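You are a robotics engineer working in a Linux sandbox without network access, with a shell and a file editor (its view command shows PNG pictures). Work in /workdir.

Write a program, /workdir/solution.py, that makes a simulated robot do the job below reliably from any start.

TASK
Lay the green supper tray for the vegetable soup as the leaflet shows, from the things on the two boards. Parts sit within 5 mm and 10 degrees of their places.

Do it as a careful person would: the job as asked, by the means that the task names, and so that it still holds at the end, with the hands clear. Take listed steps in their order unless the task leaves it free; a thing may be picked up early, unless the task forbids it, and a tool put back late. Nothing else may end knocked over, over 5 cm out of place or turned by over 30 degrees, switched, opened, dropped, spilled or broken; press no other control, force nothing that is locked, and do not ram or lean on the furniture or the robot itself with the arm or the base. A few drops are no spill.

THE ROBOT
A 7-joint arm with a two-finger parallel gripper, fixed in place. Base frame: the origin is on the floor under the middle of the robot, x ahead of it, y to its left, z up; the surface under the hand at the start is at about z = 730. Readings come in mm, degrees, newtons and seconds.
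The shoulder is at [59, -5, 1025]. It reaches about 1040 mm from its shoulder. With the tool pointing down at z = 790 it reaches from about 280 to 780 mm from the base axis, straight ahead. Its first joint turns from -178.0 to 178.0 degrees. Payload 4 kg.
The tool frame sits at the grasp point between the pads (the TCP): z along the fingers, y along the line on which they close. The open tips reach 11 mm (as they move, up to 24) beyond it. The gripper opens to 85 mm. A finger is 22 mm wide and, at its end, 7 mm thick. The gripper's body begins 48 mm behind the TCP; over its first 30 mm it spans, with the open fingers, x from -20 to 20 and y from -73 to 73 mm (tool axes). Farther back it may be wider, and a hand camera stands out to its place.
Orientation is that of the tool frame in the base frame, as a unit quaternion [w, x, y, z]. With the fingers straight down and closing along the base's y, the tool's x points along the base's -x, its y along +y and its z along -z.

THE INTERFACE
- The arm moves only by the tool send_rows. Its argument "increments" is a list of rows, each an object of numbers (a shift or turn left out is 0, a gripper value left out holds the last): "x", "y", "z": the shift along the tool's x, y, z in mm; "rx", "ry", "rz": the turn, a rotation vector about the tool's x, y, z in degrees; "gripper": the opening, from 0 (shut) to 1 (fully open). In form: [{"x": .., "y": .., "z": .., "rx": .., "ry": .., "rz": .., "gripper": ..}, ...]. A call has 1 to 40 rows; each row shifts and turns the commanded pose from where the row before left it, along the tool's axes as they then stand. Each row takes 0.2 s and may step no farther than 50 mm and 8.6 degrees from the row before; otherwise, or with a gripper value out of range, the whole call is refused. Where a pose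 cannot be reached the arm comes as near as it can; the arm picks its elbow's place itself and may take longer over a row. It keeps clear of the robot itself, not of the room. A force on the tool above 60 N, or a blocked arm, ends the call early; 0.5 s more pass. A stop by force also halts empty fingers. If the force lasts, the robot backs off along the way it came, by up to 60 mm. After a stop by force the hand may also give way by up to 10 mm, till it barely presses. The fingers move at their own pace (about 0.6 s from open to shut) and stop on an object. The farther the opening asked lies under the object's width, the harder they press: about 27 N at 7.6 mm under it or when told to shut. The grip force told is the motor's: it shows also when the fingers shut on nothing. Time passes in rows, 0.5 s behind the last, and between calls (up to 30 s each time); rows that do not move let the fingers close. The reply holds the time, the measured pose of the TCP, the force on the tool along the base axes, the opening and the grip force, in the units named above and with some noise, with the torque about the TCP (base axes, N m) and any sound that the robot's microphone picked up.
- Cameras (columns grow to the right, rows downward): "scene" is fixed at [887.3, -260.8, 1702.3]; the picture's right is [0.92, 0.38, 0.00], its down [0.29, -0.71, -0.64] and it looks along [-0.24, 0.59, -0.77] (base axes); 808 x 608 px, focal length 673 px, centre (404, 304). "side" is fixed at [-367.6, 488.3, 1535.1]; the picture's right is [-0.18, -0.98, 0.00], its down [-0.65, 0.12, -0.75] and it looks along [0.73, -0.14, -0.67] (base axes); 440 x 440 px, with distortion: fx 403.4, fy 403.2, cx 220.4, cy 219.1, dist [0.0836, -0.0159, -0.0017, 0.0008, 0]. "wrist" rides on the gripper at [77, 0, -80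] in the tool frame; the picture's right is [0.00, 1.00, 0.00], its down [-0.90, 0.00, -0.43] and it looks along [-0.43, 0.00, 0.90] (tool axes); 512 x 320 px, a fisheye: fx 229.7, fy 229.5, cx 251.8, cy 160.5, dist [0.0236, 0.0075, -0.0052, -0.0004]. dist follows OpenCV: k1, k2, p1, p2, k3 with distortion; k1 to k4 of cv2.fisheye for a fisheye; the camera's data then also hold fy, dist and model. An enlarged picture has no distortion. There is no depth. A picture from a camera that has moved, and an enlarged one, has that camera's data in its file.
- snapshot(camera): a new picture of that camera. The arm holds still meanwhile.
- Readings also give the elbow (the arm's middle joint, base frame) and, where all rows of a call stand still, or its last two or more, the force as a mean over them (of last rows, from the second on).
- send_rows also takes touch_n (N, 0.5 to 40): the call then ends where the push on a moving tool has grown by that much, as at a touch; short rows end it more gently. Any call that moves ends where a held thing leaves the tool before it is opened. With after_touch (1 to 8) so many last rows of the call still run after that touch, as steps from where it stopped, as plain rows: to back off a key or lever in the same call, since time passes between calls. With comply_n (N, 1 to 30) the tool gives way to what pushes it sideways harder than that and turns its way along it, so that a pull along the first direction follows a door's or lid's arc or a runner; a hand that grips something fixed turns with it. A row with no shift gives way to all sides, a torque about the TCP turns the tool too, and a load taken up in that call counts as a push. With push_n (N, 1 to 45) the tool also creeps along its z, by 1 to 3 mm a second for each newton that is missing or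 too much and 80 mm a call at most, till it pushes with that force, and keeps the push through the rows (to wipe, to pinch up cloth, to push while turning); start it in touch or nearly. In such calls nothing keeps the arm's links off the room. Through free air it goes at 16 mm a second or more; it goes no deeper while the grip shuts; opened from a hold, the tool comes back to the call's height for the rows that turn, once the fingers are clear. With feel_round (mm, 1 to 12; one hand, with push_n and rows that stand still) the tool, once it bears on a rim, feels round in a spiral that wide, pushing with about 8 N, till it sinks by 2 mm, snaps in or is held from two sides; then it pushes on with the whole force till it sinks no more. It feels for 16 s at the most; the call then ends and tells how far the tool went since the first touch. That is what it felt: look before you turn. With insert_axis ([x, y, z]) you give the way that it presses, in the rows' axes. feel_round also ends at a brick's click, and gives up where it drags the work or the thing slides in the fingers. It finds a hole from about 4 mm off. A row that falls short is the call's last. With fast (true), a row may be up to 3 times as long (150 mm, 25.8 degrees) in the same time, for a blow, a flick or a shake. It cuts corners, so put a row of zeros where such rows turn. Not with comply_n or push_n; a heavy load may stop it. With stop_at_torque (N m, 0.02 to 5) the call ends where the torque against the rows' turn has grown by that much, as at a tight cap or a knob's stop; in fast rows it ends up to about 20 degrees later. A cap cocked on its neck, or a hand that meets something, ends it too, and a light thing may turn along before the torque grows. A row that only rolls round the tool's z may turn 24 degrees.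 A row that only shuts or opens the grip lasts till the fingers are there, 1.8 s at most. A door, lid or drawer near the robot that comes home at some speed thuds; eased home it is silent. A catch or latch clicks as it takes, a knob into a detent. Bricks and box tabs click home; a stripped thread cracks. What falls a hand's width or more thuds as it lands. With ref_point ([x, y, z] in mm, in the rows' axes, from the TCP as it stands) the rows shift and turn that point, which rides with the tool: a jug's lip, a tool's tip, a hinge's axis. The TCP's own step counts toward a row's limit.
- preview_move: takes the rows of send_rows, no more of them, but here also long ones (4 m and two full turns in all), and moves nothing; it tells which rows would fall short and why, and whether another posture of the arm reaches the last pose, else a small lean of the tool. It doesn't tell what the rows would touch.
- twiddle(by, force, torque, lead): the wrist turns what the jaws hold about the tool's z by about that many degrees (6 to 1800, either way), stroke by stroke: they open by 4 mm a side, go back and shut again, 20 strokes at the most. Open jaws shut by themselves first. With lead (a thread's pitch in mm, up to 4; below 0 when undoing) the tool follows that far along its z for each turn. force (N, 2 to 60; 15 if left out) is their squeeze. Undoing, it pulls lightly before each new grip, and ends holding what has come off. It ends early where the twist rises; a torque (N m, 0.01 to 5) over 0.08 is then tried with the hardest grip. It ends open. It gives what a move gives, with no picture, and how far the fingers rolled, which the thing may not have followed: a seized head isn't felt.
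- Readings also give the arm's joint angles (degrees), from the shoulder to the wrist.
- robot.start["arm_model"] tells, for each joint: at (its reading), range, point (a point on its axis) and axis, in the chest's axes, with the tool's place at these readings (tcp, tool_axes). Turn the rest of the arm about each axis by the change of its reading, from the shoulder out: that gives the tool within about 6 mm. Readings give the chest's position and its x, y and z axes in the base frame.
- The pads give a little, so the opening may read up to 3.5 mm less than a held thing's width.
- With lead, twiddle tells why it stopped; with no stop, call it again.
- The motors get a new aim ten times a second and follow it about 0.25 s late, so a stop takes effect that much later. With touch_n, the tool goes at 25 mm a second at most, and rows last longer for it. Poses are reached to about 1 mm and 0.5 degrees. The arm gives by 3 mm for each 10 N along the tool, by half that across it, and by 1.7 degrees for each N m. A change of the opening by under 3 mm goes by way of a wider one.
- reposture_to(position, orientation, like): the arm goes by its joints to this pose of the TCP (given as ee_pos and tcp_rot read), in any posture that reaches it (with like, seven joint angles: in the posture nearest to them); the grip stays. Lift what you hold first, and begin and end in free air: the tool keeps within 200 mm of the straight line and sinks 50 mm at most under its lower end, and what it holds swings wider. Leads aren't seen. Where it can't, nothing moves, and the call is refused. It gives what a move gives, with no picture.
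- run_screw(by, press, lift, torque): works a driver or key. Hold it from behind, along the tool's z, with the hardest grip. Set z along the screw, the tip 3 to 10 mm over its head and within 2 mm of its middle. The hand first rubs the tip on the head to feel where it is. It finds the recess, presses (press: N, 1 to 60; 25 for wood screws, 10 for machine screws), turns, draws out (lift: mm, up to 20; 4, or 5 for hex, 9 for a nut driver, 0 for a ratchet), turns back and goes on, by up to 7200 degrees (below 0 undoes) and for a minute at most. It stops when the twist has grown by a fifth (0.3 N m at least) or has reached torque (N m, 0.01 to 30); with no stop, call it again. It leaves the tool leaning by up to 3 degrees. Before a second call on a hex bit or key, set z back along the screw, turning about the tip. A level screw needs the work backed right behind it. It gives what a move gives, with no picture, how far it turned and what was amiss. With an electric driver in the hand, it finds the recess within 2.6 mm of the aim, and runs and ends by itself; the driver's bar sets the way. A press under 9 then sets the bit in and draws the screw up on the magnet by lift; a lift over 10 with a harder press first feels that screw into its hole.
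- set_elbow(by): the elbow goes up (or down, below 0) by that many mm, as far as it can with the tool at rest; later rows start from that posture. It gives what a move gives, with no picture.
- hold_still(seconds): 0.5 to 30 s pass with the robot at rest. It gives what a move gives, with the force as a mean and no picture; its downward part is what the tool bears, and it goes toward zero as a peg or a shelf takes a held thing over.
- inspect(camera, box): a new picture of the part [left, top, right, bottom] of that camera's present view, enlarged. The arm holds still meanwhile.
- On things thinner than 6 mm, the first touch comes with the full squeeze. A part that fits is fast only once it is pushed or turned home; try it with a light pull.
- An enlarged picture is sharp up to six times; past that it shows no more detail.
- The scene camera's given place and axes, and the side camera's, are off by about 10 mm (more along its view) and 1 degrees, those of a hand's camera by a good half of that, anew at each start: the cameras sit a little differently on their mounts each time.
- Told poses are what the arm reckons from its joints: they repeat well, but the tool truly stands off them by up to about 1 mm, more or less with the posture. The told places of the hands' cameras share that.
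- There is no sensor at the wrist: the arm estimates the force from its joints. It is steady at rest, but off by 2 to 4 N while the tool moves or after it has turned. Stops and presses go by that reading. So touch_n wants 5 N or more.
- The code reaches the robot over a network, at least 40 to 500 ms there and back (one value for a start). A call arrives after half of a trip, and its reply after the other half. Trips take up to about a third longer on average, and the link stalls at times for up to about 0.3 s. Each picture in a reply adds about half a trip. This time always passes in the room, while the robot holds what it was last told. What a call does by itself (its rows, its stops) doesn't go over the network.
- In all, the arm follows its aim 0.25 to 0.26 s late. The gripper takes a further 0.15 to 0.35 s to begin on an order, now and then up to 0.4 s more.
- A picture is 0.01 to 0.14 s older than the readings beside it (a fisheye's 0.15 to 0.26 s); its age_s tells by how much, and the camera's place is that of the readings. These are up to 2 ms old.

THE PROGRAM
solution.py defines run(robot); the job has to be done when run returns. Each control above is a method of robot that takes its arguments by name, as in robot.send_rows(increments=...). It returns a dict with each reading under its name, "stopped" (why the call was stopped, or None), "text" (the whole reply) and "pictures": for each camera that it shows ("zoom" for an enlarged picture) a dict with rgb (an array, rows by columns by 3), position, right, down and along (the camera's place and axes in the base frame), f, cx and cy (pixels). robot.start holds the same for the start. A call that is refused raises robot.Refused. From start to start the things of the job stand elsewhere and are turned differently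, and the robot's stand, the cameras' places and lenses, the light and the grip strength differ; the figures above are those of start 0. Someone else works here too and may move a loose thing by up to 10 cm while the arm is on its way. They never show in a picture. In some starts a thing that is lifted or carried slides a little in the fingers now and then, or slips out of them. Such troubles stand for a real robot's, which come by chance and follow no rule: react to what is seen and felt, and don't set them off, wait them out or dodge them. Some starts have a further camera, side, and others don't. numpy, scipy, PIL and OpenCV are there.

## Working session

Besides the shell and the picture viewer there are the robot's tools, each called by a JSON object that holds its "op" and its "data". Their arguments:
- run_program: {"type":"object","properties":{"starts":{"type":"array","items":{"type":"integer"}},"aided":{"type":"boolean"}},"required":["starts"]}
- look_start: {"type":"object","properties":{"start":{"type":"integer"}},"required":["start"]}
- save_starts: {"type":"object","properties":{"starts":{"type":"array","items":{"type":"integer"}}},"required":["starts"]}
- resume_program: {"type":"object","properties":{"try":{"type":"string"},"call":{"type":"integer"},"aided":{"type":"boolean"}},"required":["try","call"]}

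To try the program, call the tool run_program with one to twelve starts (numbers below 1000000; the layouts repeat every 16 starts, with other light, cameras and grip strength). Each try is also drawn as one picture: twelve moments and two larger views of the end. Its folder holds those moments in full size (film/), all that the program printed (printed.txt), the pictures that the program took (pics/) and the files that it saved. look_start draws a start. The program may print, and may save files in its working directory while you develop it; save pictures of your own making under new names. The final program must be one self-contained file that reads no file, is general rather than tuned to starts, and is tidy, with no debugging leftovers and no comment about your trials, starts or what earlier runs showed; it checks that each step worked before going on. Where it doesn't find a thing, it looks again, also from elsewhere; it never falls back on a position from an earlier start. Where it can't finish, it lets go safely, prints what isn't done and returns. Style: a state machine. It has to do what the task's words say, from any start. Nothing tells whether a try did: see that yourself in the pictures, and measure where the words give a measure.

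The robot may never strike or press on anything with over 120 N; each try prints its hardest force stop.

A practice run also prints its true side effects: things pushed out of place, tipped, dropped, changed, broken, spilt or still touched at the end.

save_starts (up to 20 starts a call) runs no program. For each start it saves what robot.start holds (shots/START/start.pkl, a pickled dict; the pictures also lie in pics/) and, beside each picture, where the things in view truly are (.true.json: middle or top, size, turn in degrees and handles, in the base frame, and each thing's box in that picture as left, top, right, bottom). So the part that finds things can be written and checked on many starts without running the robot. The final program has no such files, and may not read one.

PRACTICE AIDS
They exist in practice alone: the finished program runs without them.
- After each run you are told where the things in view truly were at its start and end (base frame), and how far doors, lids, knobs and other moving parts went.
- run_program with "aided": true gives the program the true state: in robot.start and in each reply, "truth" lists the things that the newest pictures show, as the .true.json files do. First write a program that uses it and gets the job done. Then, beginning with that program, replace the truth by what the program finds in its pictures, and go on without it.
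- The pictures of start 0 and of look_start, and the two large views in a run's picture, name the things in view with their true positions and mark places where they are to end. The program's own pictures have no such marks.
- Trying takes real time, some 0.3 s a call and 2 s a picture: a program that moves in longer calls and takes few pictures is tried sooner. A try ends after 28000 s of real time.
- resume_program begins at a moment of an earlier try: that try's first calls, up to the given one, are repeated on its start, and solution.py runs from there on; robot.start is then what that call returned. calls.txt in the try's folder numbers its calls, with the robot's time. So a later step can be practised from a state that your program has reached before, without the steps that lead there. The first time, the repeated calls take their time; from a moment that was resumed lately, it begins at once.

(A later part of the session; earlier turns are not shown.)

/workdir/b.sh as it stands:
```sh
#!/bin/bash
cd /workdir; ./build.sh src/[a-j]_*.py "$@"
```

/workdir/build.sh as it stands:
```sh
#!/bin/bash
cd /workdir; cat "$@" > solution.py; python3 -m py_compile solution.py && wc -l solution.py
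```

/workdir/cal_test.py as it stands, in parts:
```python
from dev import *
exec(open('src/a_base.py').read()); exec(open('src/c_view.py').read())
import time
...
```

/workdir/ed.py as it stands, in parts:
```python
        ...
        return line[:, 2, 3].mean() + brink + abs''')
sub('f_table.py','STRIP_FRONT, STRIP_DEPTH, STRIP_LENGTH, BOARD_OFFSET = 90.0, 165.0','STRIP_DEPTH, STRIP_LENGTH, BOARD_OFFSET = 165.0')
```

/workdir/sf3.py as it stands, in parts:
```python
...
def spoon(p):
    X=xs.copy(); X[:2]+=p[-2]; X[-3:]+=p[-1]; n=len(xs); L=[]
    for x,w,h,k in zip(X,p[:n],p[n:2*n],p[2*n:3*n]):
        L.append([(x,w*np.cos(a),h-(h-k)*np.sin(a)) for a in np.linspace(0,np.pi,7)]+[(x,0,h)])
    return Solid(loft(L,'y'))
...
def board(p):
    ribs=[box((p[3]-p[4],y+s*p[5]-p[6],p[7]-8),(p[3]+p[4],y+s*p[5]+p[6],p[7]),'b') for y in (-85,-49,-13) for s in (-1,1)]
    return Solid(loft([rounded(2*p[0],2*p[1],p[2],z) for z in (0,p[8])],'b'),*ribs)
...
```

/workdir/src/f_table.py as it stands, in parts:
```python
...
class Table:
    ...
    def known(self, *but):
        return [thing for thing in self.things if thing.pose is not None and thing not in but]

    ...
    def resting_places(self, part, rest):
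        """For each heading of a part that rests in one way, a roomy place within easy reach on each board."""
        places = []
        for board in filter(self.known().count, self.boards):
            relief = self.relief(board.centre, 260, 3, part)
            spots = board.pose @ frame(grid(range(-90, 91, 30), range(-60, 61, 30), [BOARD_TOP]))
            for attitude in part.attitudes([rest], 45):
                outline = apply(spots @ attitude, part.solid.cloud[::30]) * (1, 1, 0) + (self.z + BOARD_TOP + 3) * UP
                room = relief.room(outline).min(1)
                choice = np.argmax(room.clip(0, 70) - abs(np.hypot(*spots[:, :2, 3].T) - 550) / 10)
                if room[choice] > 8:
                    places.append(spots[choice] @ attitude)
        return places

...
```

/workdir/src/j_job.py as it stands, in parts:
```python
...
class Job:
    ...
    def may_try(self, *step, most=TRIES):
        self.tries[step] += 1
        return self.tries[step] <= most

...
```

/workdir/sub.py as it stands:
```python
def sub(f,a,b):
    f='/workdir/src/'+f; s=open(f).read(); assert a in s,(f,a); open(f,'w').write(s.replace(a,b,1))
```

```bash
cd /workdir && cat src/j_job.py; cat exp/devtail.py exp/drop.py
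```

```text
# ---------------------------------------------------------------- the job

TABLE_HEIGHT = 730.0
TRIES = 8
ALLOWED = np.array([4.5, 9.0])
SNUG, SLID = (0.8, 0.5, 0.8, 0.5, 0.6, 0.4), (6.0, 0.8, 6.0, 1.0, 10.0, 1.0)
NUDGES = np.array([(0, 0, 0), (0, 0, 0), (1.4, 0, 0), (-1.4, 0, 0), (0, 1.4, 0), (0, -1.4, 0)])

# Place on the strip, distance, azimuth and slant of the view, and the wrist's roll.
SURVEY_STOPS = [((0, 0), 400, 90, 10, 115), ((360, 40), 400, 0, 25, 70), ((360, 40), 400, 110, 28, 0),
                ((360, 40), 380, 200, 12, -50), ((0, 0), 260, 180, 30, -110), ((-370, 30), 380, 180, 25, -60),
                ((-370, 30), 380, 60, 20, 30)]
CHECK_STOPS = [(0, 0, None), (90, 20, 40), (200, 20, -40), (320, 20, 0)]

State = enum.Enum("State", "SURVEY CHOOSE SEARCH INSPECT APPROACH GRASP LIFT CARRY ALIGN LOWER RELEASE VERIFY "
                           "PUT_BACK LOST REVIEW GIVE_UP END")


class Job:
    """The state machine: each state is a method that does one step, checks it and names the next state."""

    def __init__(self, robot):
        self.robot = robot
        self.arm = Arm(robot)
        self.eyes = Eyes(robot, self.arm)
        self.table = Table(TABLE_HEIGHT)
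        self.tries = collections.Counter()
        self.failed_grips = collections.defaultdict(list)
        self.part = self.due = self.sought = self.plan = self.gripped = self.held = self.origin = None
        self.views, self.trouble = [], ""

    def run(self):
        state = State.SURVEY
        while state is not State.END:
            try:
                state = getattr(self, state.name.lower())()
            except self.robot.Refused as refusal:
                state = State.END if state is State.GIVE_UP else self.fail(f"a call was refused ({refusal})")
            if state is not State.END and self.lost_hold():
                state = State.LOST
        undone = [part.name for part in self.table.parts if not part.laid]
        print(f"Not done, as {self.trouble}: {', '.join(undone)}." if undone else "The tray is laid.")

    # ---- helpers

    @property
    def goal(self):
        return self.part.seat if self.plan.aside is None else self.plan.aside

    def fail(self, trouble):
        self.trouble = trouble
        return State.GIVE_UP

    def seek(self, thing):
        self.sought = thing
        return State.SEARCH

    def may_try(self, *step, most=TRIES):
        self.tries[step] += 1
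        return self.tries[step] <= most

    def lost_hold(self):
        """Lets a held part's pose follow the tool; returns whether the fingers have lost it."""
        if self.held is None:
            return False
        self.part.pose = self.arm.tool @ self.held
        return self.arm.gap < 1.2 or "left the tool" in (self.arm.reading["stopped"] or "")

    def pass_over(self, goal, gap=None):
        """Goes over everything on the way until the tool is above a pose; returns whether it got there."""
        for _ in range(3):
            if self.held is None and self.table.strip is not None and self.arm.is_wound():
                self.arm.rise_to(self.table.z + 300)
                self.arm.unwind(apply(self.table.strip, (0, -50, 300)))
            poses = route(self.arm, self.table, goal, self.part if self.held is not None else None)
            self.arm.follow(poses, gap)
            if self.lost_hold() or self.arm.reading["stopped"]:
                return False
            self.arm.raise_elbow()
            if self.arm.is_at(poses[-1], within=8):
                return True
        return False

    def travel(self, goal, gap):
        """Takes the empty hand to a pose from above; returns whether it got there."""
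        if not self.pass_over(goal, gap):
            return False
        return self.arm.is_at(goal, within=8) or not self.arm.move(goal, step=25)

    def visit(self, target, distance, direction=-UP, roll=None):
        """Takes the open hand to where its camera sees a target."""
        roll = np.clip(self.arm.roll, -100, 100) if roll is None else roll
        self.travel(self.eyes.vantage(self.table, target, distance, direction, roll), FULL_GAP)

    def sweep(self, stops, radius):
        """Views from the hand at each stop, and from the fixed cameras whenever the arm leaves them a better sight."""
        views, least_blocked = [], collections.defaultdict(lambda: 0.45)
        side = -1 if self.arm.roll * stops[0][-1] < 0 else 1
        targets = {place: apply(self.table.strip, (*place, 0)) for place, *_ in stops}
        for place, distance, azimuth, slant, roll in stops:
            self.visit(targets[place], distance, self.table.slanted(azimuth, slant), side * roll)
            views += self.eyes.zoom(self.eyes.wrist, targets[place], radius)
            for camera in self.eyes.fixed:
                for spot, target in targets.items():
                    blocked = self.eyes.blocked(camera, target, radius)
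                    if blocked < least_blocked[camera, spot] - 0.15:
                        least_blocked[camera, spot] = blocked
                        views += self.eyes.zoom(camera, target, 0.9 * radius)
        return views

    def withdraw(self, gap):
        """Opens the fingers and draws them back the way they came."""
        self.held = None
        self.arm.set_gap(gap)
        self.arm.move(self.arm.aim @ frame((0, 0, -self.plan.grip.run_up)), step=10)

    def goal_tool(self, height=0.0):
        """The tool's pose that brings the held part to a height above its goal, nudged where it has missed."""
        nudge = NUDGES[self.tries["miss", self.part] % len(NUDGES)]
        return raised(self.goal @ self.plan.turn @ inverse(self.held) @ frame(nudge), height)

    def measure_hold(self, views):
        """Finds how the part lies in the fingers, as gripped or slid; returns whether the views show it there."""
        tool, part = self.arm.tool, self.part
        pads = tool @ frame((0, 0, tip_reach(self.plan.grip.width) - 8))
        expected = tool @ self.gripped
        best = self.table.fit(part, expected, views, SNUG, pads)
        shifts = [np.eye(4)]
        if best.merit < 1.5 * SURE:
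            downhill = -UP @ tool[:3, :3] * (1, 0, 1)
            shifts += [frame(15 * downhill), frame(turn=(0, -25, 0)), frame(turn=(0, 25, 0))]
        for shift in shifts:
            other = self.table.fit(part, pads @ shift @ inverse(pads) @ expected, views, SLID, pads)
            if other.merit > max(1.2 * best.merit, FAINT):
                best, self.gripped = other, inverse(tool) @ other.pose
        if best.merit > FAINT:
            self.held, part.pose = inverse(tool) @ best.pose, best.pose
        return best.merit > FAINT

    def sits(self, part):
        """Whether a part is in its place; one that is newly set down gets more of the tolerance with each try."""
        share = 1 if part.laid else min(0.4 + 0.15 * self.tries["release", part], 1)
        return bool((part.offset_between(part.pose, part.seat) < share * ALLOWED).all())

    def check(self, parts, least):
        """Measures the tray and parts on it from side after side till all sit well; returns a thing that is unseen."""
        table, views, missing = self.table, [], None
        for count, (azimuth, slant, roll) in enumerate(CHECK_STOPS, 1):
            self.visit(table.tray.centre, 320, table.slanted(azimuth, slant), roll)
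            views += self.eyes.look(table.tray.centre, 200)
            missing = next((thing for thing in (table.tray, *parts) if not table.track(thing, views)), None)
            if count >= least and not missing and all(map(self.sits, parts)):
                break
        table.watch(views, table.tray.centre, 170, table.tray, *parts)
        return missing

    # ---- states

    def survey(self):
        """Finds the tray, corrects the cameras on the cloth, and finds everything on the boards."""
        if not self.may_try("survey", most=4):
            return self.fail("the tray was not found")
        if self.tries["survey", ] > 1:
            outlook = (45, -45, 0)[self.tries["survey", ] - 2]
            self.arm.rise_to(self.table.z + 300)
            self.arm.unwind(400 * heading(outlook) + (self.table.z + 300) * UP)
        if not self.table.spot_tray(self.eyes.glance()):
            return State.SURVEY
        views = self.sweep(SURVEY_STOPS, 270)
        height, scatter = calibrate(views, self.table.strip[:3, 3], TABLE_HEIGHT)
        if scatter > 0.6:
            return State.SURVEY
        self.table.z = height
        return State.CHOOSE if self.table.take_stock(views) else State.SURVEY

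    def choose(self):
        """Picks the first part of the leaflet that is not in its place; whatever stands on it is set aside first."""
        for part in self.table.parts:
            if part.pose is None:
                return self.seek(part)
        for part in self.table.parts:
            part.laid = self.sits(part)
        self.due = next((part for part in self.table.parts if not part.laid), None)
        if not self.due:
            return State.REVIEW
        self.part = [self.due, *self.table.riders(self.due)][-1]
        return State.INSPECT

    def search(self):
        """Looks for a thing from several sides round its last place, and then over the whole strip."""
        thing = self.sought
        if not self.may_try("search", thing, most=5):
            return self.fail(f"the {thing.name} was not found within reach")
        areas = [(SURVEY_STOPS, self.table.strip @ flat(0, 50), (640, 280))]
        if thing.pose is not None:
            place = tuple(apply(inverse(self.table.strip), thing.centre)[:2])
            turn = 50 * self.tries["search", thing]
            stops = [(place, 340, turn + 120 * k, 22, 70 - 70 * k) for k in range(3)]
            areas.insert(0, (stops, flat(*thing.centre[:2], self.table.z), (190, 190)))
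        thing.least_merit *= 0.88
        for stops, region, half in areas:
            views = self.sweep(stops, 230)
            sighting = self.table.search(thing, views, region, half, fallen=True)
            if sighting.merit > (thing.least_merit if stops is not SURVEY_STOPS else FAINT):
                self.table.put(thing, sighting.pose)
                self.table.watch(views, thing.centre, 250, thing)
                self.sought = None
                return State.CHOOSE
        return State.SEARCH

    def inspect(self):
        """Looks at the part and its neighbours from above, and plans the grip."""
        part, table = self.part, self.table
        if not self.may_try("inspect", part):
            return self.fail(f"the {part.name} could not be put in its place")
        before = part.centre
        tool = part.pose @ make_plan(self.arm, table, part, self.failed_grips[part], part is self.due).grip.pose
        self.visit(before, 280, tool[:3, :3] @ SIGHT, self.arm.posture(tool).roll)
        self.views = self.eyes.look(before, 170)
        if not table.track(part, self.views):
            return self.seek(part)
        table.watch(self.views, part.centre, 220, part)
        if np.linalg.norm(part.centre - before) > 40:
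            return State.INSPECT
        self.plan = make_plan(self.arm, table, part, self.failed_grips[part], part is self.due)
        return State.APPROACH if self.plan.cost < HOPELESS else self.seek(part)

    def approach(self):
        """Brings the open fingers before the part and makes sure from close by that it is still there."""
        part, grip = self.part, self.plan.grip
        if not self.travel(part.pose @ grip.pose @ frame((0, 0, -grip.run_up)), grip.opening):
            self.failed_grips[part].append(part.pose @ grip.pose)
            return State.INSPECT
        views = self.eyes.zoom(self.eyes.wrist, part.centre, part.solid.radius + 25)
        glimpse = self.table.fit(part, part.pose, views, SHIFTED)
        if glimpse.merit < FAINT or part.offset_between(glimpse.pose, part.pose)[0] > 6:
            return State.INSPECT
        self.table.put(part, self.table.fit_resting(part, part.pose, views + self.views, LOOSE).pose)
        return State.GRASP

    def grasp(self):
        """Goes in gently, shuts the fingers and checks that they hold the part's width."""
        part, grip = self.part, self.plan.grip
        self.origin = part.pose @ grip.pose
        if not self.arm.settle(self.origin @ frame((0, 0, -grip.run_up)), within=0.9):
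            self.arm.move(self.origin, step=5, touch_n=8)
        if self.arm.is_at(self.origin):
            self.arm.set_gap(0)
            if max(grip.width - 5, 1.5) < self.arm.gap < grip.width + 5:
                self.gripped = self.held = inverse(grip.hanging)
                return State.LIFT
        self.failed_grips[part].append(self.origin)
        self.withdraw(grip.opening)
        return State.INSPECT

    def lift(self):
        """Lifts the part a little and looks whether it hangs in the fingers as it should."""
        part, grip = self.part, self.plan.grip
        if self.arm.move(raised(self.arm.aim, part.sunk + CLEARANCE), step=8) or self.lost_hold():
            return State.PUT_BACK
        if not self.measure_hold(self.eyes.look(part.centre, part.solid.radius + 40)):
            return State.PUT_BACK
        slid = part.offset_between(self.held, inverse(grip.hanging))[0] > 10
        return State.PUT_BACK if slid and self.may_try("grip anew", part, most=2) else State.CARRY

    def carry(self):
        """Takes the part to above its goal."""
        return State.ALIGN if self.pass_over(self.goal_tool(self.part.sunk + HOVER)) else State.PUT_BACK

    def align(self):
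        """Measures the held part and what it is to stand on in the same pictures, and lines them up."""
        part, grip, table = self.part, self.plan.grip, self.table
        on_tray = part.support is table.tray
        between = (part.centre + apply(self.goal, part.solid.centre)) / 2
        views = self.eyes.look(between, (170 if on_tray else 85) + abs(part.centre - between)[2])
        if not self.may_try("align", part, most=4 * TRIES) or not self.measure_hold(views):
            return State.PUT_BACK
        if self.plan.aside is None and table.is_gone(part.support, views, slack=3 if on_tray else 0):
            self.sought = part.support
            return State.PUT_BACK
        relief = table.relief(self.goal[:3, 3], 300, 1.5, part)
        if hindrance(self.arm, table, relief, self.goal_tool()[None], grip.release, grip.run_up)[0] > HOPELESS:
            return State.PUT_BACK
        hover = self.goal_tool(part.sunk + HOVER)
        height = max(self.arm.tool[2, 3] - hover[2, 3], 0)
        distance, angle = difference(self.arm.tool, raised(hover, height))
        if distance > 25:
            return State.CARRY
        if height > 4:
            if not self.arm.move(raised(hover, height)) and self.arm.move(hover, step=5, touch_n=8):
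                self.arm.move(raised(self.arm.aim, HOVER), step=8)
            return State.ALIGN
        return State.ALIGN if self.arm.settle(hover) or distance > 7 or angle > 6 else State.LOWER

    def lower(self):
        """Sets the part down by touch, and checks by the height that it has gone in."""
        self.arm.move(self.goal_tool(-6), step=3, touch_n=6)
        if self.arm.tool[2, 3] - self.goal_tool()[2, 3] < 6:
            return State.RELEASE
        self.arm.move(self.goal_tool(self.part.sunk + HOVER), step=8)
        self.tries["miss", self.part] += 1
        return State.ALIGN if self.tries["miss", self.part] % 4 else State.PUT_BACK

    def release(self):
        part = self.part
        self.tries["release", part] += self.plan.aside is None
        self.tries["miss", part] = 0
        self.withdraw(self.plan.grip.release)
        part.pose = part.nearest_turn(part.pose, self.goal)
        return State.VERIFY

    def verify(self):
        """Measures the part against what it stands on, that against the tray, and looks over the other parts."""
        part = self.part
        if self.plan.aside is not None:
            self.visit(part.centre, 280)
            return State.CHOOSE if self.table.track(part, self.eyes.look(part.centre, 170)) else self.seek(part)
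        missing = self.check([part] if part.support is self.table.tray else [part.support, part], least=1)
        return self.seek(missing) if missing else State.CHOOSE

    def put_back(self):
        """Sets the part down by touch where it was taken from."""
        over = raised(self.origin, self.part.sunk + CLEARANCE)
        if not self.arm.is_at(over, within=8):
            self.pass_over(over)
        if not self.lost_hold():
            self.arm.move(raised(self.arm.aim, self.origin[2, 3] - 6 - self.arm.aim[2, 3]), step=4, touch_n=7)
        if self.lost_hold():
            return State.LOST
        if not self.may_try("same grip", self.part, most=1):
            self.failed_grips[self.part].append(self.origin)
        self.withdraw(self.plan.grip.opening)
        return State.SEARCH if self.sought else State.INSPECT

    def lost(self):
        """Lifts the empty fingers clear of a part that has slipped out of them."""
        self.held = None
        self.arm.move(raised(self.arm.aim, 40), step=15)
        return self.seek(self.part)

    def review(self):
        """Looks over the finished tray from several sides, with the hand clear of it."""
        missing = self.check(self.table.parts, least=3)
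        if missing:
            missing.laid = False
            return self.seek(missing)
        return State.END if all(map(self.sits, self.table.parts)) else State.CHOOSE

    def give_up(self):
        """Leaves nothing in the fingers, and lifts the hand clear."""
        if self.held is not None:
            self.put_back()
        self.arm.rise_to(self.table.z + 250)
        return State.END


def run(robot):
    Job(robot).run()


# ======== development tail
import pickle, time, os
LOG = open('log.txt', 'w')
def log(*a): print(*a, file=LOG, flush=True)
np.set_printoptions(precision=1, suppress=True, linewidth=200)
DEV = dict(truth=[], n=0, job=None)
NAMES = {'tray': 'green supper tray', 'saucer': 'yellow saucer', 'bowl': 'yellow bowl', 'spoon': 'yellow spoon', 'toast': 'toast half'}
def true_of(thing):
    c = [t for t in DEV['truth'] if t['name'] == NAMES.get(thing.name, thing.name) and 'centre' in t]
    if not c or thing.pose is None: return ''
    t = min(c, key=lambda t: np.linalg.norm(t['centre'] - thing.centre))
    return f"TRUE err {thing.centre - t['centre']} yaw {wrap(bearing(thing.pose[:3, 0]) - t['yaw'], thing.period or .01):.1f} tilt {t['tilt']}"
_follow = Arm.follow
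def follow(s, poses, gap=None, **o):
    st = _follow(s, poses, gap, **o); r = s.reading
    extra = ' / '.join(l for l in r['text'].split('\n') if ':' not in l[:32] and 'joints allow' not in l or l.startswith('sound') or l.startswith('heard'))
    log('    f', len(poses), f"t{r['time']}", 'z', round(s.tool[2, 3] - 730), 'err', s.tool[:3, 3] - poses[-1][:3, 3], rotation_of(inverse(poses[-1]) @ s.tool), 'F', r['contact_force'], 'gap', r['finger_gap'], 'j', np.round(r['joint angles'][2:]).astype(int)[[0, 2, 3, 4]], o or '', (st or '')[:70], extra[:200])
    return st
Arm.follow = follow
_unwind = Arm.unwind
def unwind(s, p):
    log('    UNWIND from', s.reading['joint angles']); _unwind(s, p); log('    to', s.reading['joint angles'], s.tool[:3, 3] - p)
Arm.unwind = unwind
def picture(s, camera, box):
    r = s.robot.inspect(camera=camera.name, box=box); p = r['pictures']['zoom']
    if 'truth' in r: DEV['truth'] = [t for t in DEV['truth'] if t['name'] not in {u['name'] for u in r['truth']}] + list(r['truth'])
    v = View(p, camera, s.arm.tool, s.arm.bodies(camera)); v.n = DEV['n']; DEV['n'] += 1; j = DEV['job']
    d = {k: p[k] for k in p if k != 'rgb'}
    d.update(jpg=cv2.imencode('.jpg', p['rgb'][:, :, ::-1], [1, 95, cv2.IMWRITE_JPEG_SAMPLING_FACTOR, cv2.IMWRITE_JPEG_SAMPLING_FACTOR_444])[1], cam=camera.name, tool=s.arm.tool, gap=s.arm.gap, elbow=s.arm.elbow, truth=r.get('truth'), state=DEV['state'],
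             poses=[t.pose for t in j.table.things], laid=[t.laid for t in j.table.things], z=j.table.z, strip=j.table.strip, corr=camera.correction, white=camera.white, mount=camera.mount, held=j.held, part=j.table.things.index(j.part) if j.part else None)
    with open('views.pkl', 'ab') as f: pickle.dump(d, f)
    log('    pic', v.n, camera.name)
    return v
Eyes.picture = picture
_fit = Table.fit
def tfit(s, thing, guess, views, spread, pivot=None):
    r = _fit(s, thing, guess, views, spread, pivot)
    if DEV['state'] not in ('survey',) and not DEV.get('quiet'):
        log('      fit', thing.name, spread[0], len(views), f'sup {r.support:.2f} fill {r.fill:.2f} seen {r.seen:.1f}', 'moved', apply(r.pose, thing.solid.centre) - apply(guess, thing.solid.centre), rotation_of(r.pose @ inverse(guess)))
    return r
Table.fit = tfit
_search = Table.search
def tsearch(s, thing, *a, **k):
    DEV['quiet'] = True; r = _search(s, thing, *a, **k); DEV['quiet'] = False
    log('      search', thing.name, f'sup {r.support:.2f} fill {r.fill:.2f} seen {r.seen:.1f}', apply(inverse(s.strip), apply(r.pose, thing.solid.centre)), 'tilt', round(tilt_of(r.pose)))
    return r
Table.search = tsearch
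def wrap_state(name):
    f = getattr(Job, name)
    def g(s):
        DEV.update(job=s, state=name); t0 = time.process_time(); log(name.upper(), s.part.name if s.part else '', f"t{s.arm.reading['time']}")
        r = f(s); p = s.part; note = ''
        if name == 'inspect' and r is State.APPROACH:
            A = p.pose @ s.plan.grip.pose; note = f'cost {s.plan.cost:.1f} lean {180 - tilt_of(A):.0f} strain {s.arm.strain(A):.1f} at {apply(inverse(s.table.strip), p.pose[:3, 3])} tilt {tilt_of(p.pose):.0f} grip {apply(s.plan.grip.pose, (0, 0, tip_reach(s.plan.grip.width)))}' + ('' if s.plan.aside is None else f' ASIDE {apply(inverse(s.table.strip), s.plan.aside[:3, 3])} {tilt_of(s.plan.aside):.0f}')
        if name in ('align', 'lift') and s.held is not None:
            h = p.nearest_turn(s.held, inverse(s.plan.grip.hanging)); g = inverse(s.plan.grip.hanging)
            note = f'hold change {apply(h, p.solid.centre) - apply(g, p.solid.centre)} {rotation_of(h @ inverse(g))} support {true_of(p.support) if name == "align" else ""}'
        if name == 'verify': note = f'offset {np.array(p.offset_between(p.pose, s.goal))} {(inverse(s.goal) @ p.pose)[:3, 3]}'
        if name == 'review': note = ' '.join(str(np.array(q.offset_between(q.pose, q.seat))) for q in s.table.parts)
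        if name == 'survey': note = f'z {s.table.z:.1f} ' + ''.join(f'\n   {q.name} {true_of(q)}' for q in s.table.things if true_of(q))
        log('  =>', name, r.name, f'cpu {time.process_time() - t0:.1f}', note, true_of(p) if p and name in ('inspect', 'approach', 'align', 'verify', 'lift') else '')
        DEV.setdefault('trace', []).append(name)
        return r
    setattr(Job, name, g)
for _s in State:
    if _s is not State.END: wrap_state(_s.name.lower())
def run(robot):
    t0 = time.time(); pickle.dump(robot.start, open('start.pkl', 'wb')); job = Job(robot); job.run()
    print('real', round(time.time() - t0), {k: v for k, v in collections.Counter(DEV['trace']).items() if k in ('survey', 'search', 'inspect', 'grasp', 'put_back', 'lost', 'release', 'review')})

# ======== forced drops, to practise the recoveries
DROPS = {0: .3, 1: .3, 2: .5, 3: .3, 4: .6, 5: .3, 6: .3, 7: .3, 10: .3, 11: .3}
_carry = Job.carry
def carry(s):
    k = s.table.things.index(s.part) - 3
    if k not in DROPS: return _carry(s)
    share = DROPS.pop(k); poses = route(s.arm, s.table, s.goal_tool(s.part.sunk + HOVER), s.part)
    s.arm.follow(poses[:max(int(share * len(poses)), 1)]); s.lost_hold()
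    log('DROP', s.part.name, apply(inverse(s.table.strip), s.part.pose[:3, 3]))
    s.arm.set_gap(s.plan.grip.opening + 6); s.arm.move(s.arm.aim @ frame((0, 0, -70))); s.arm.set_gap(0)
    return State.LOST
Job.carry = carry
_give_up = Job.give_up
def give_up(s):
    _give_up(s); p = s.sought or s.part; print('gave up', s.trouble); log('SKIP', s.trouble)
    if p not in s.table.parts or s.tries['skip',] > 3: return State.END
    s.tries['skip',] += 1; s.sought = None
    for q in [p] + [q for q in s.table.parts if q.support is p]: s.table.parts.remove(q)
    s.table.parts0 = getattr(s.table, 'parts0', None)
    return State.CHOOSE
Job.give_up = give_up
```

```bash
cd /workdir && cp -r src src_bak_0530 && cat sub.py && cat lg.sh && cat meas.py && python3 - <<'EOF'
from sub import sub
sub('f_table.py', """        for board in filter(self.known().count, self.boards):
""", """        for board in [board for board in self.boards if board.pose is not None]:
""")
sub('j_job.py', """        if self.tries["survey", ] > 1:
            outlook = (45, -45, 0)[self.tries["survey", ] - 2]
            self.arm.rise_to""", """        outlook = self.outlooks.pop(0)
        if outlook is not None:
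            self.arm.rise_to""")
sub('j_job.py', """        if not self.may_try("survey", most=4):
""", """        if not self.outlooks:
""")
sub('j_job.py', """        self.views, self.trouble = [], ""
""", """        self.outlooks, self.views, self.trouble = list(OUTLOOKS), [], ""
""")
sub('j_job.py', """# Place on the strip, distance""", """# The bearings from which the hand looks for the tray, one after another; None is where it stands.
OUTLOOKS = (None, 45, -45, 0)
# Place on the strip, distance""")
s = open('src/a_base.py').read()
doc = '''"""Lays the green supper tray for the vegetable soup.

The leaflet's order: cruet block, salt and pepper pots, the two cruets, saucer, bowl, toast rack, three toasts, spoon.

Each thing is a small coloured solid that is fitted to the edges and colours in the pictures. The cameras are first
corrected against each other on the tablecloth's pattern. Lengths are in mm, angles in degrees, poses 4 x 4 matrices.
The "strip" is the row of board, tray and board: its x runs along the row and its y away from the robot.

States:
    SURVEY -> CHOOSE -> INSPECT -> APPROACH -> GRASP -> LIFT -> CARRY -> ALIGN -> LOWER -> RELEASE -> VERIFY -> CHOOSE
    CHOOSE -> REVIEW -> END              when every part sits in its place
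    PUT_BACK -> INSPECT                  when a part hangs badly in the fingers or does not go in
    LOST -> SEARCH -> CHOOSE             when a part has slipped out; SEARCH also when a thing is not where it was
    GIVE_UP -> END                       when a step has failed too often
"""
'''
open('src/a_base.py', 'w').write(doc + s)
import glob
for f in sorted(glob.glob('src/[a-j]_*.py')):
    t = open(f).read().rstrip('\n') + ('\n' if 'j_job' in f else '\n\n\n')
    open(f, 'w').write(t)
EOF
./b.sh && awk 'length > 120' solution.py; python3 -m pyflakes solution.py; python3 -m pycodestyle --max-line-length=120 solution.py | head; nproc; free -g
```

```text
def sub(f,a,b):
    f='/workdir/src/'+f; s=open(f).read(); assert a in s,(f,a); open(f,'w').write(s.replace(a,b,1))
#!/bin/bash
# short account of a run: unusual transitions only
for d in "$@"; do for e in /workdir/runs/$d; do echo "== $(basename $e)"; tail -3 $e/printed.txt | cut -c1-220
awk '/^[A-Z_]+ /{cur=$0} /=> /{k=$2" "$3; if(k=="align ALIGN") n++; else if($2!="align") n=0; if(k=="release VERIFY") {if(cur2==substr(cur,9,9)&&cur!~/toast t/) print NR": AGAIN "cur; cur2=substr(cur,9,9)}
if(k!="choose INSPECT"&&k!="inspect APPROACH"&&k!="approach GRASP"&&k!="grasp LIFT"&&k!="lift CARRY"&&k!="carry ALIGN"&&k!="align LOWER"&&k!="lower RELEASE"&&k!="release VERIFY"&&k!="survey CHOOSE"&&k!="choose REVIEW"&&k!="search CHOOSE"&&k!="verify CHOOSE"&&!(k=="align ALIGN"&&n<2)) print NR": "cur" "substr($0,3,170)} /stopped/&&(!/changed by as much/||cur!~/LOWER|PUT_BACK/){print NR": "cur" STOP "substr($0,index($0,"stopped"),60)} /out of reach|thud|sound|UNWIND/{print NR": "cur" "substr($0,length($0)-100)}' $e/log.txt; done; done
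# lines: start | tray x y yaw | block x y yaw | olive | salt | pepper | almond | saucer | bowl | rack x y yaw | toast x y yaw (x3) | spoon x y yaw
import sys,numpy as np
G=[('block',0,67,0,180),('oli',-73,67),('salt',-24,67),('pep',24,67),('alm',73,67),('sau',-83,-31),('bowl',-83,-31),('rack',98,-31,0,180),('t',98,None,0,180),('t',98,None,0,180),('t',98,None,0,180),('spoon',13.3,-39.3,-90,360)]
for line in open('ends.txt').read().strip().split('\n')[-int(sys.argv[1]):]:
    c=[list(map(float,f.split())) for f in line.split('|')]; x,y,a=c[1]; r=np.radians(a); R=np.array([[np.cos(r),np.sin(r)],[-np.sin(r),np.cos(r)]]); out=[]; w=0; wa=0
    for g,v in zip(G,c[2:]):
        p=R@(np.array(v[:2])-(x,y)); gy=g[2] if g[2] is not None else -31+25.5*round((p[1]+31)/25.5); e=p-(g[1],gy); w=max(w,np.hypot(*e))
        if len(g)>3: wa=max(wa,abs((v[2]-a-g[3]+g[4]/2)%g[4]-g[4]/2))
        out.append(f'{g[0]} {e[0]:.1f},{e[1]:.1f}')
    print(int(c[0][0]),f'worst {w:.1f} mm {wa:.0f} deg |',' '.join(out))
1788 solution.py
2
               total        used        free      shared  buff/cache   available
Mem:               3           0           3           0           0           3
Swap:              0           0           0
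python3.13: No module named pyflakes
python3.13: No module named pycodestyle
```

```bash
cd /workdir && cat > lint.py <<'EOF'
import ast, re, collections
src = open('solution.py').read(); tree = ast.parse(src)
words = collections.Counter(re.findall(r'[A-Za-z_][A-Za-z_0-9]*', src))
for n in ast.walk(tree):
    names = []
    if isinstance(n, (ast.FunctionDef, ast.ClassDef)): names = [n.name]
    elif isinstance(n, ast.Name) and isinstance(n.ctx, ast.Store): names = [n.id]
    elif isinstance(n, ast.Attribute) and isinstance(n.ctx, ast.Store): names = [n.attr]
    elif isinstance(n, (ast.Import, ast.ImportFrom)): names = [a.asname or a.name for a in n.names]
    for m in names:
        if words[m] < 2: print('once:', m, n.lineno)
for f in ast.walk(tree):
    if isinstance(f, ast.FunctionDef):
        loads = {n.id for n in ast.walk(f) if isinstance(n, ast.Name) and isinstance(n.ctx, ast.Load)}
        stores = {n.id for n in ast.walk(f) if isinstance(n, ast.Name) and isinstance(n.ctx, ast.Store)} | {a.arg for a in f.args.args}
        for m in stores - loads - {'_', 'self'}: print('unused local', f.name, m)
        if not ast.get_docstring(f) and f.end_lineno - f.lineno > 5: print('no doc', f.name, f.lineno)
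EOF
python3 lint.py; ./b.sh exp/devtail.py
```

```text
once: survey 1589
once: choose 1606
once: approach 1658
once: grasp 1671
once: lift 1686
once: verify 1742
once: review 1771
once: give_up 1779
unused local yaw_and_lean y
unused local yaw_and_lean x
no doc __init__ 129
no doc __init__ 289
no doc __init__ 316
no doc misfits 471
no doc __init__ 819
no doc __init__ 912
no doc note 1148
no doc detour 1410
no doc __init__ 1452
no doc run 1462
no doc release 1734
1859 solution.py
```

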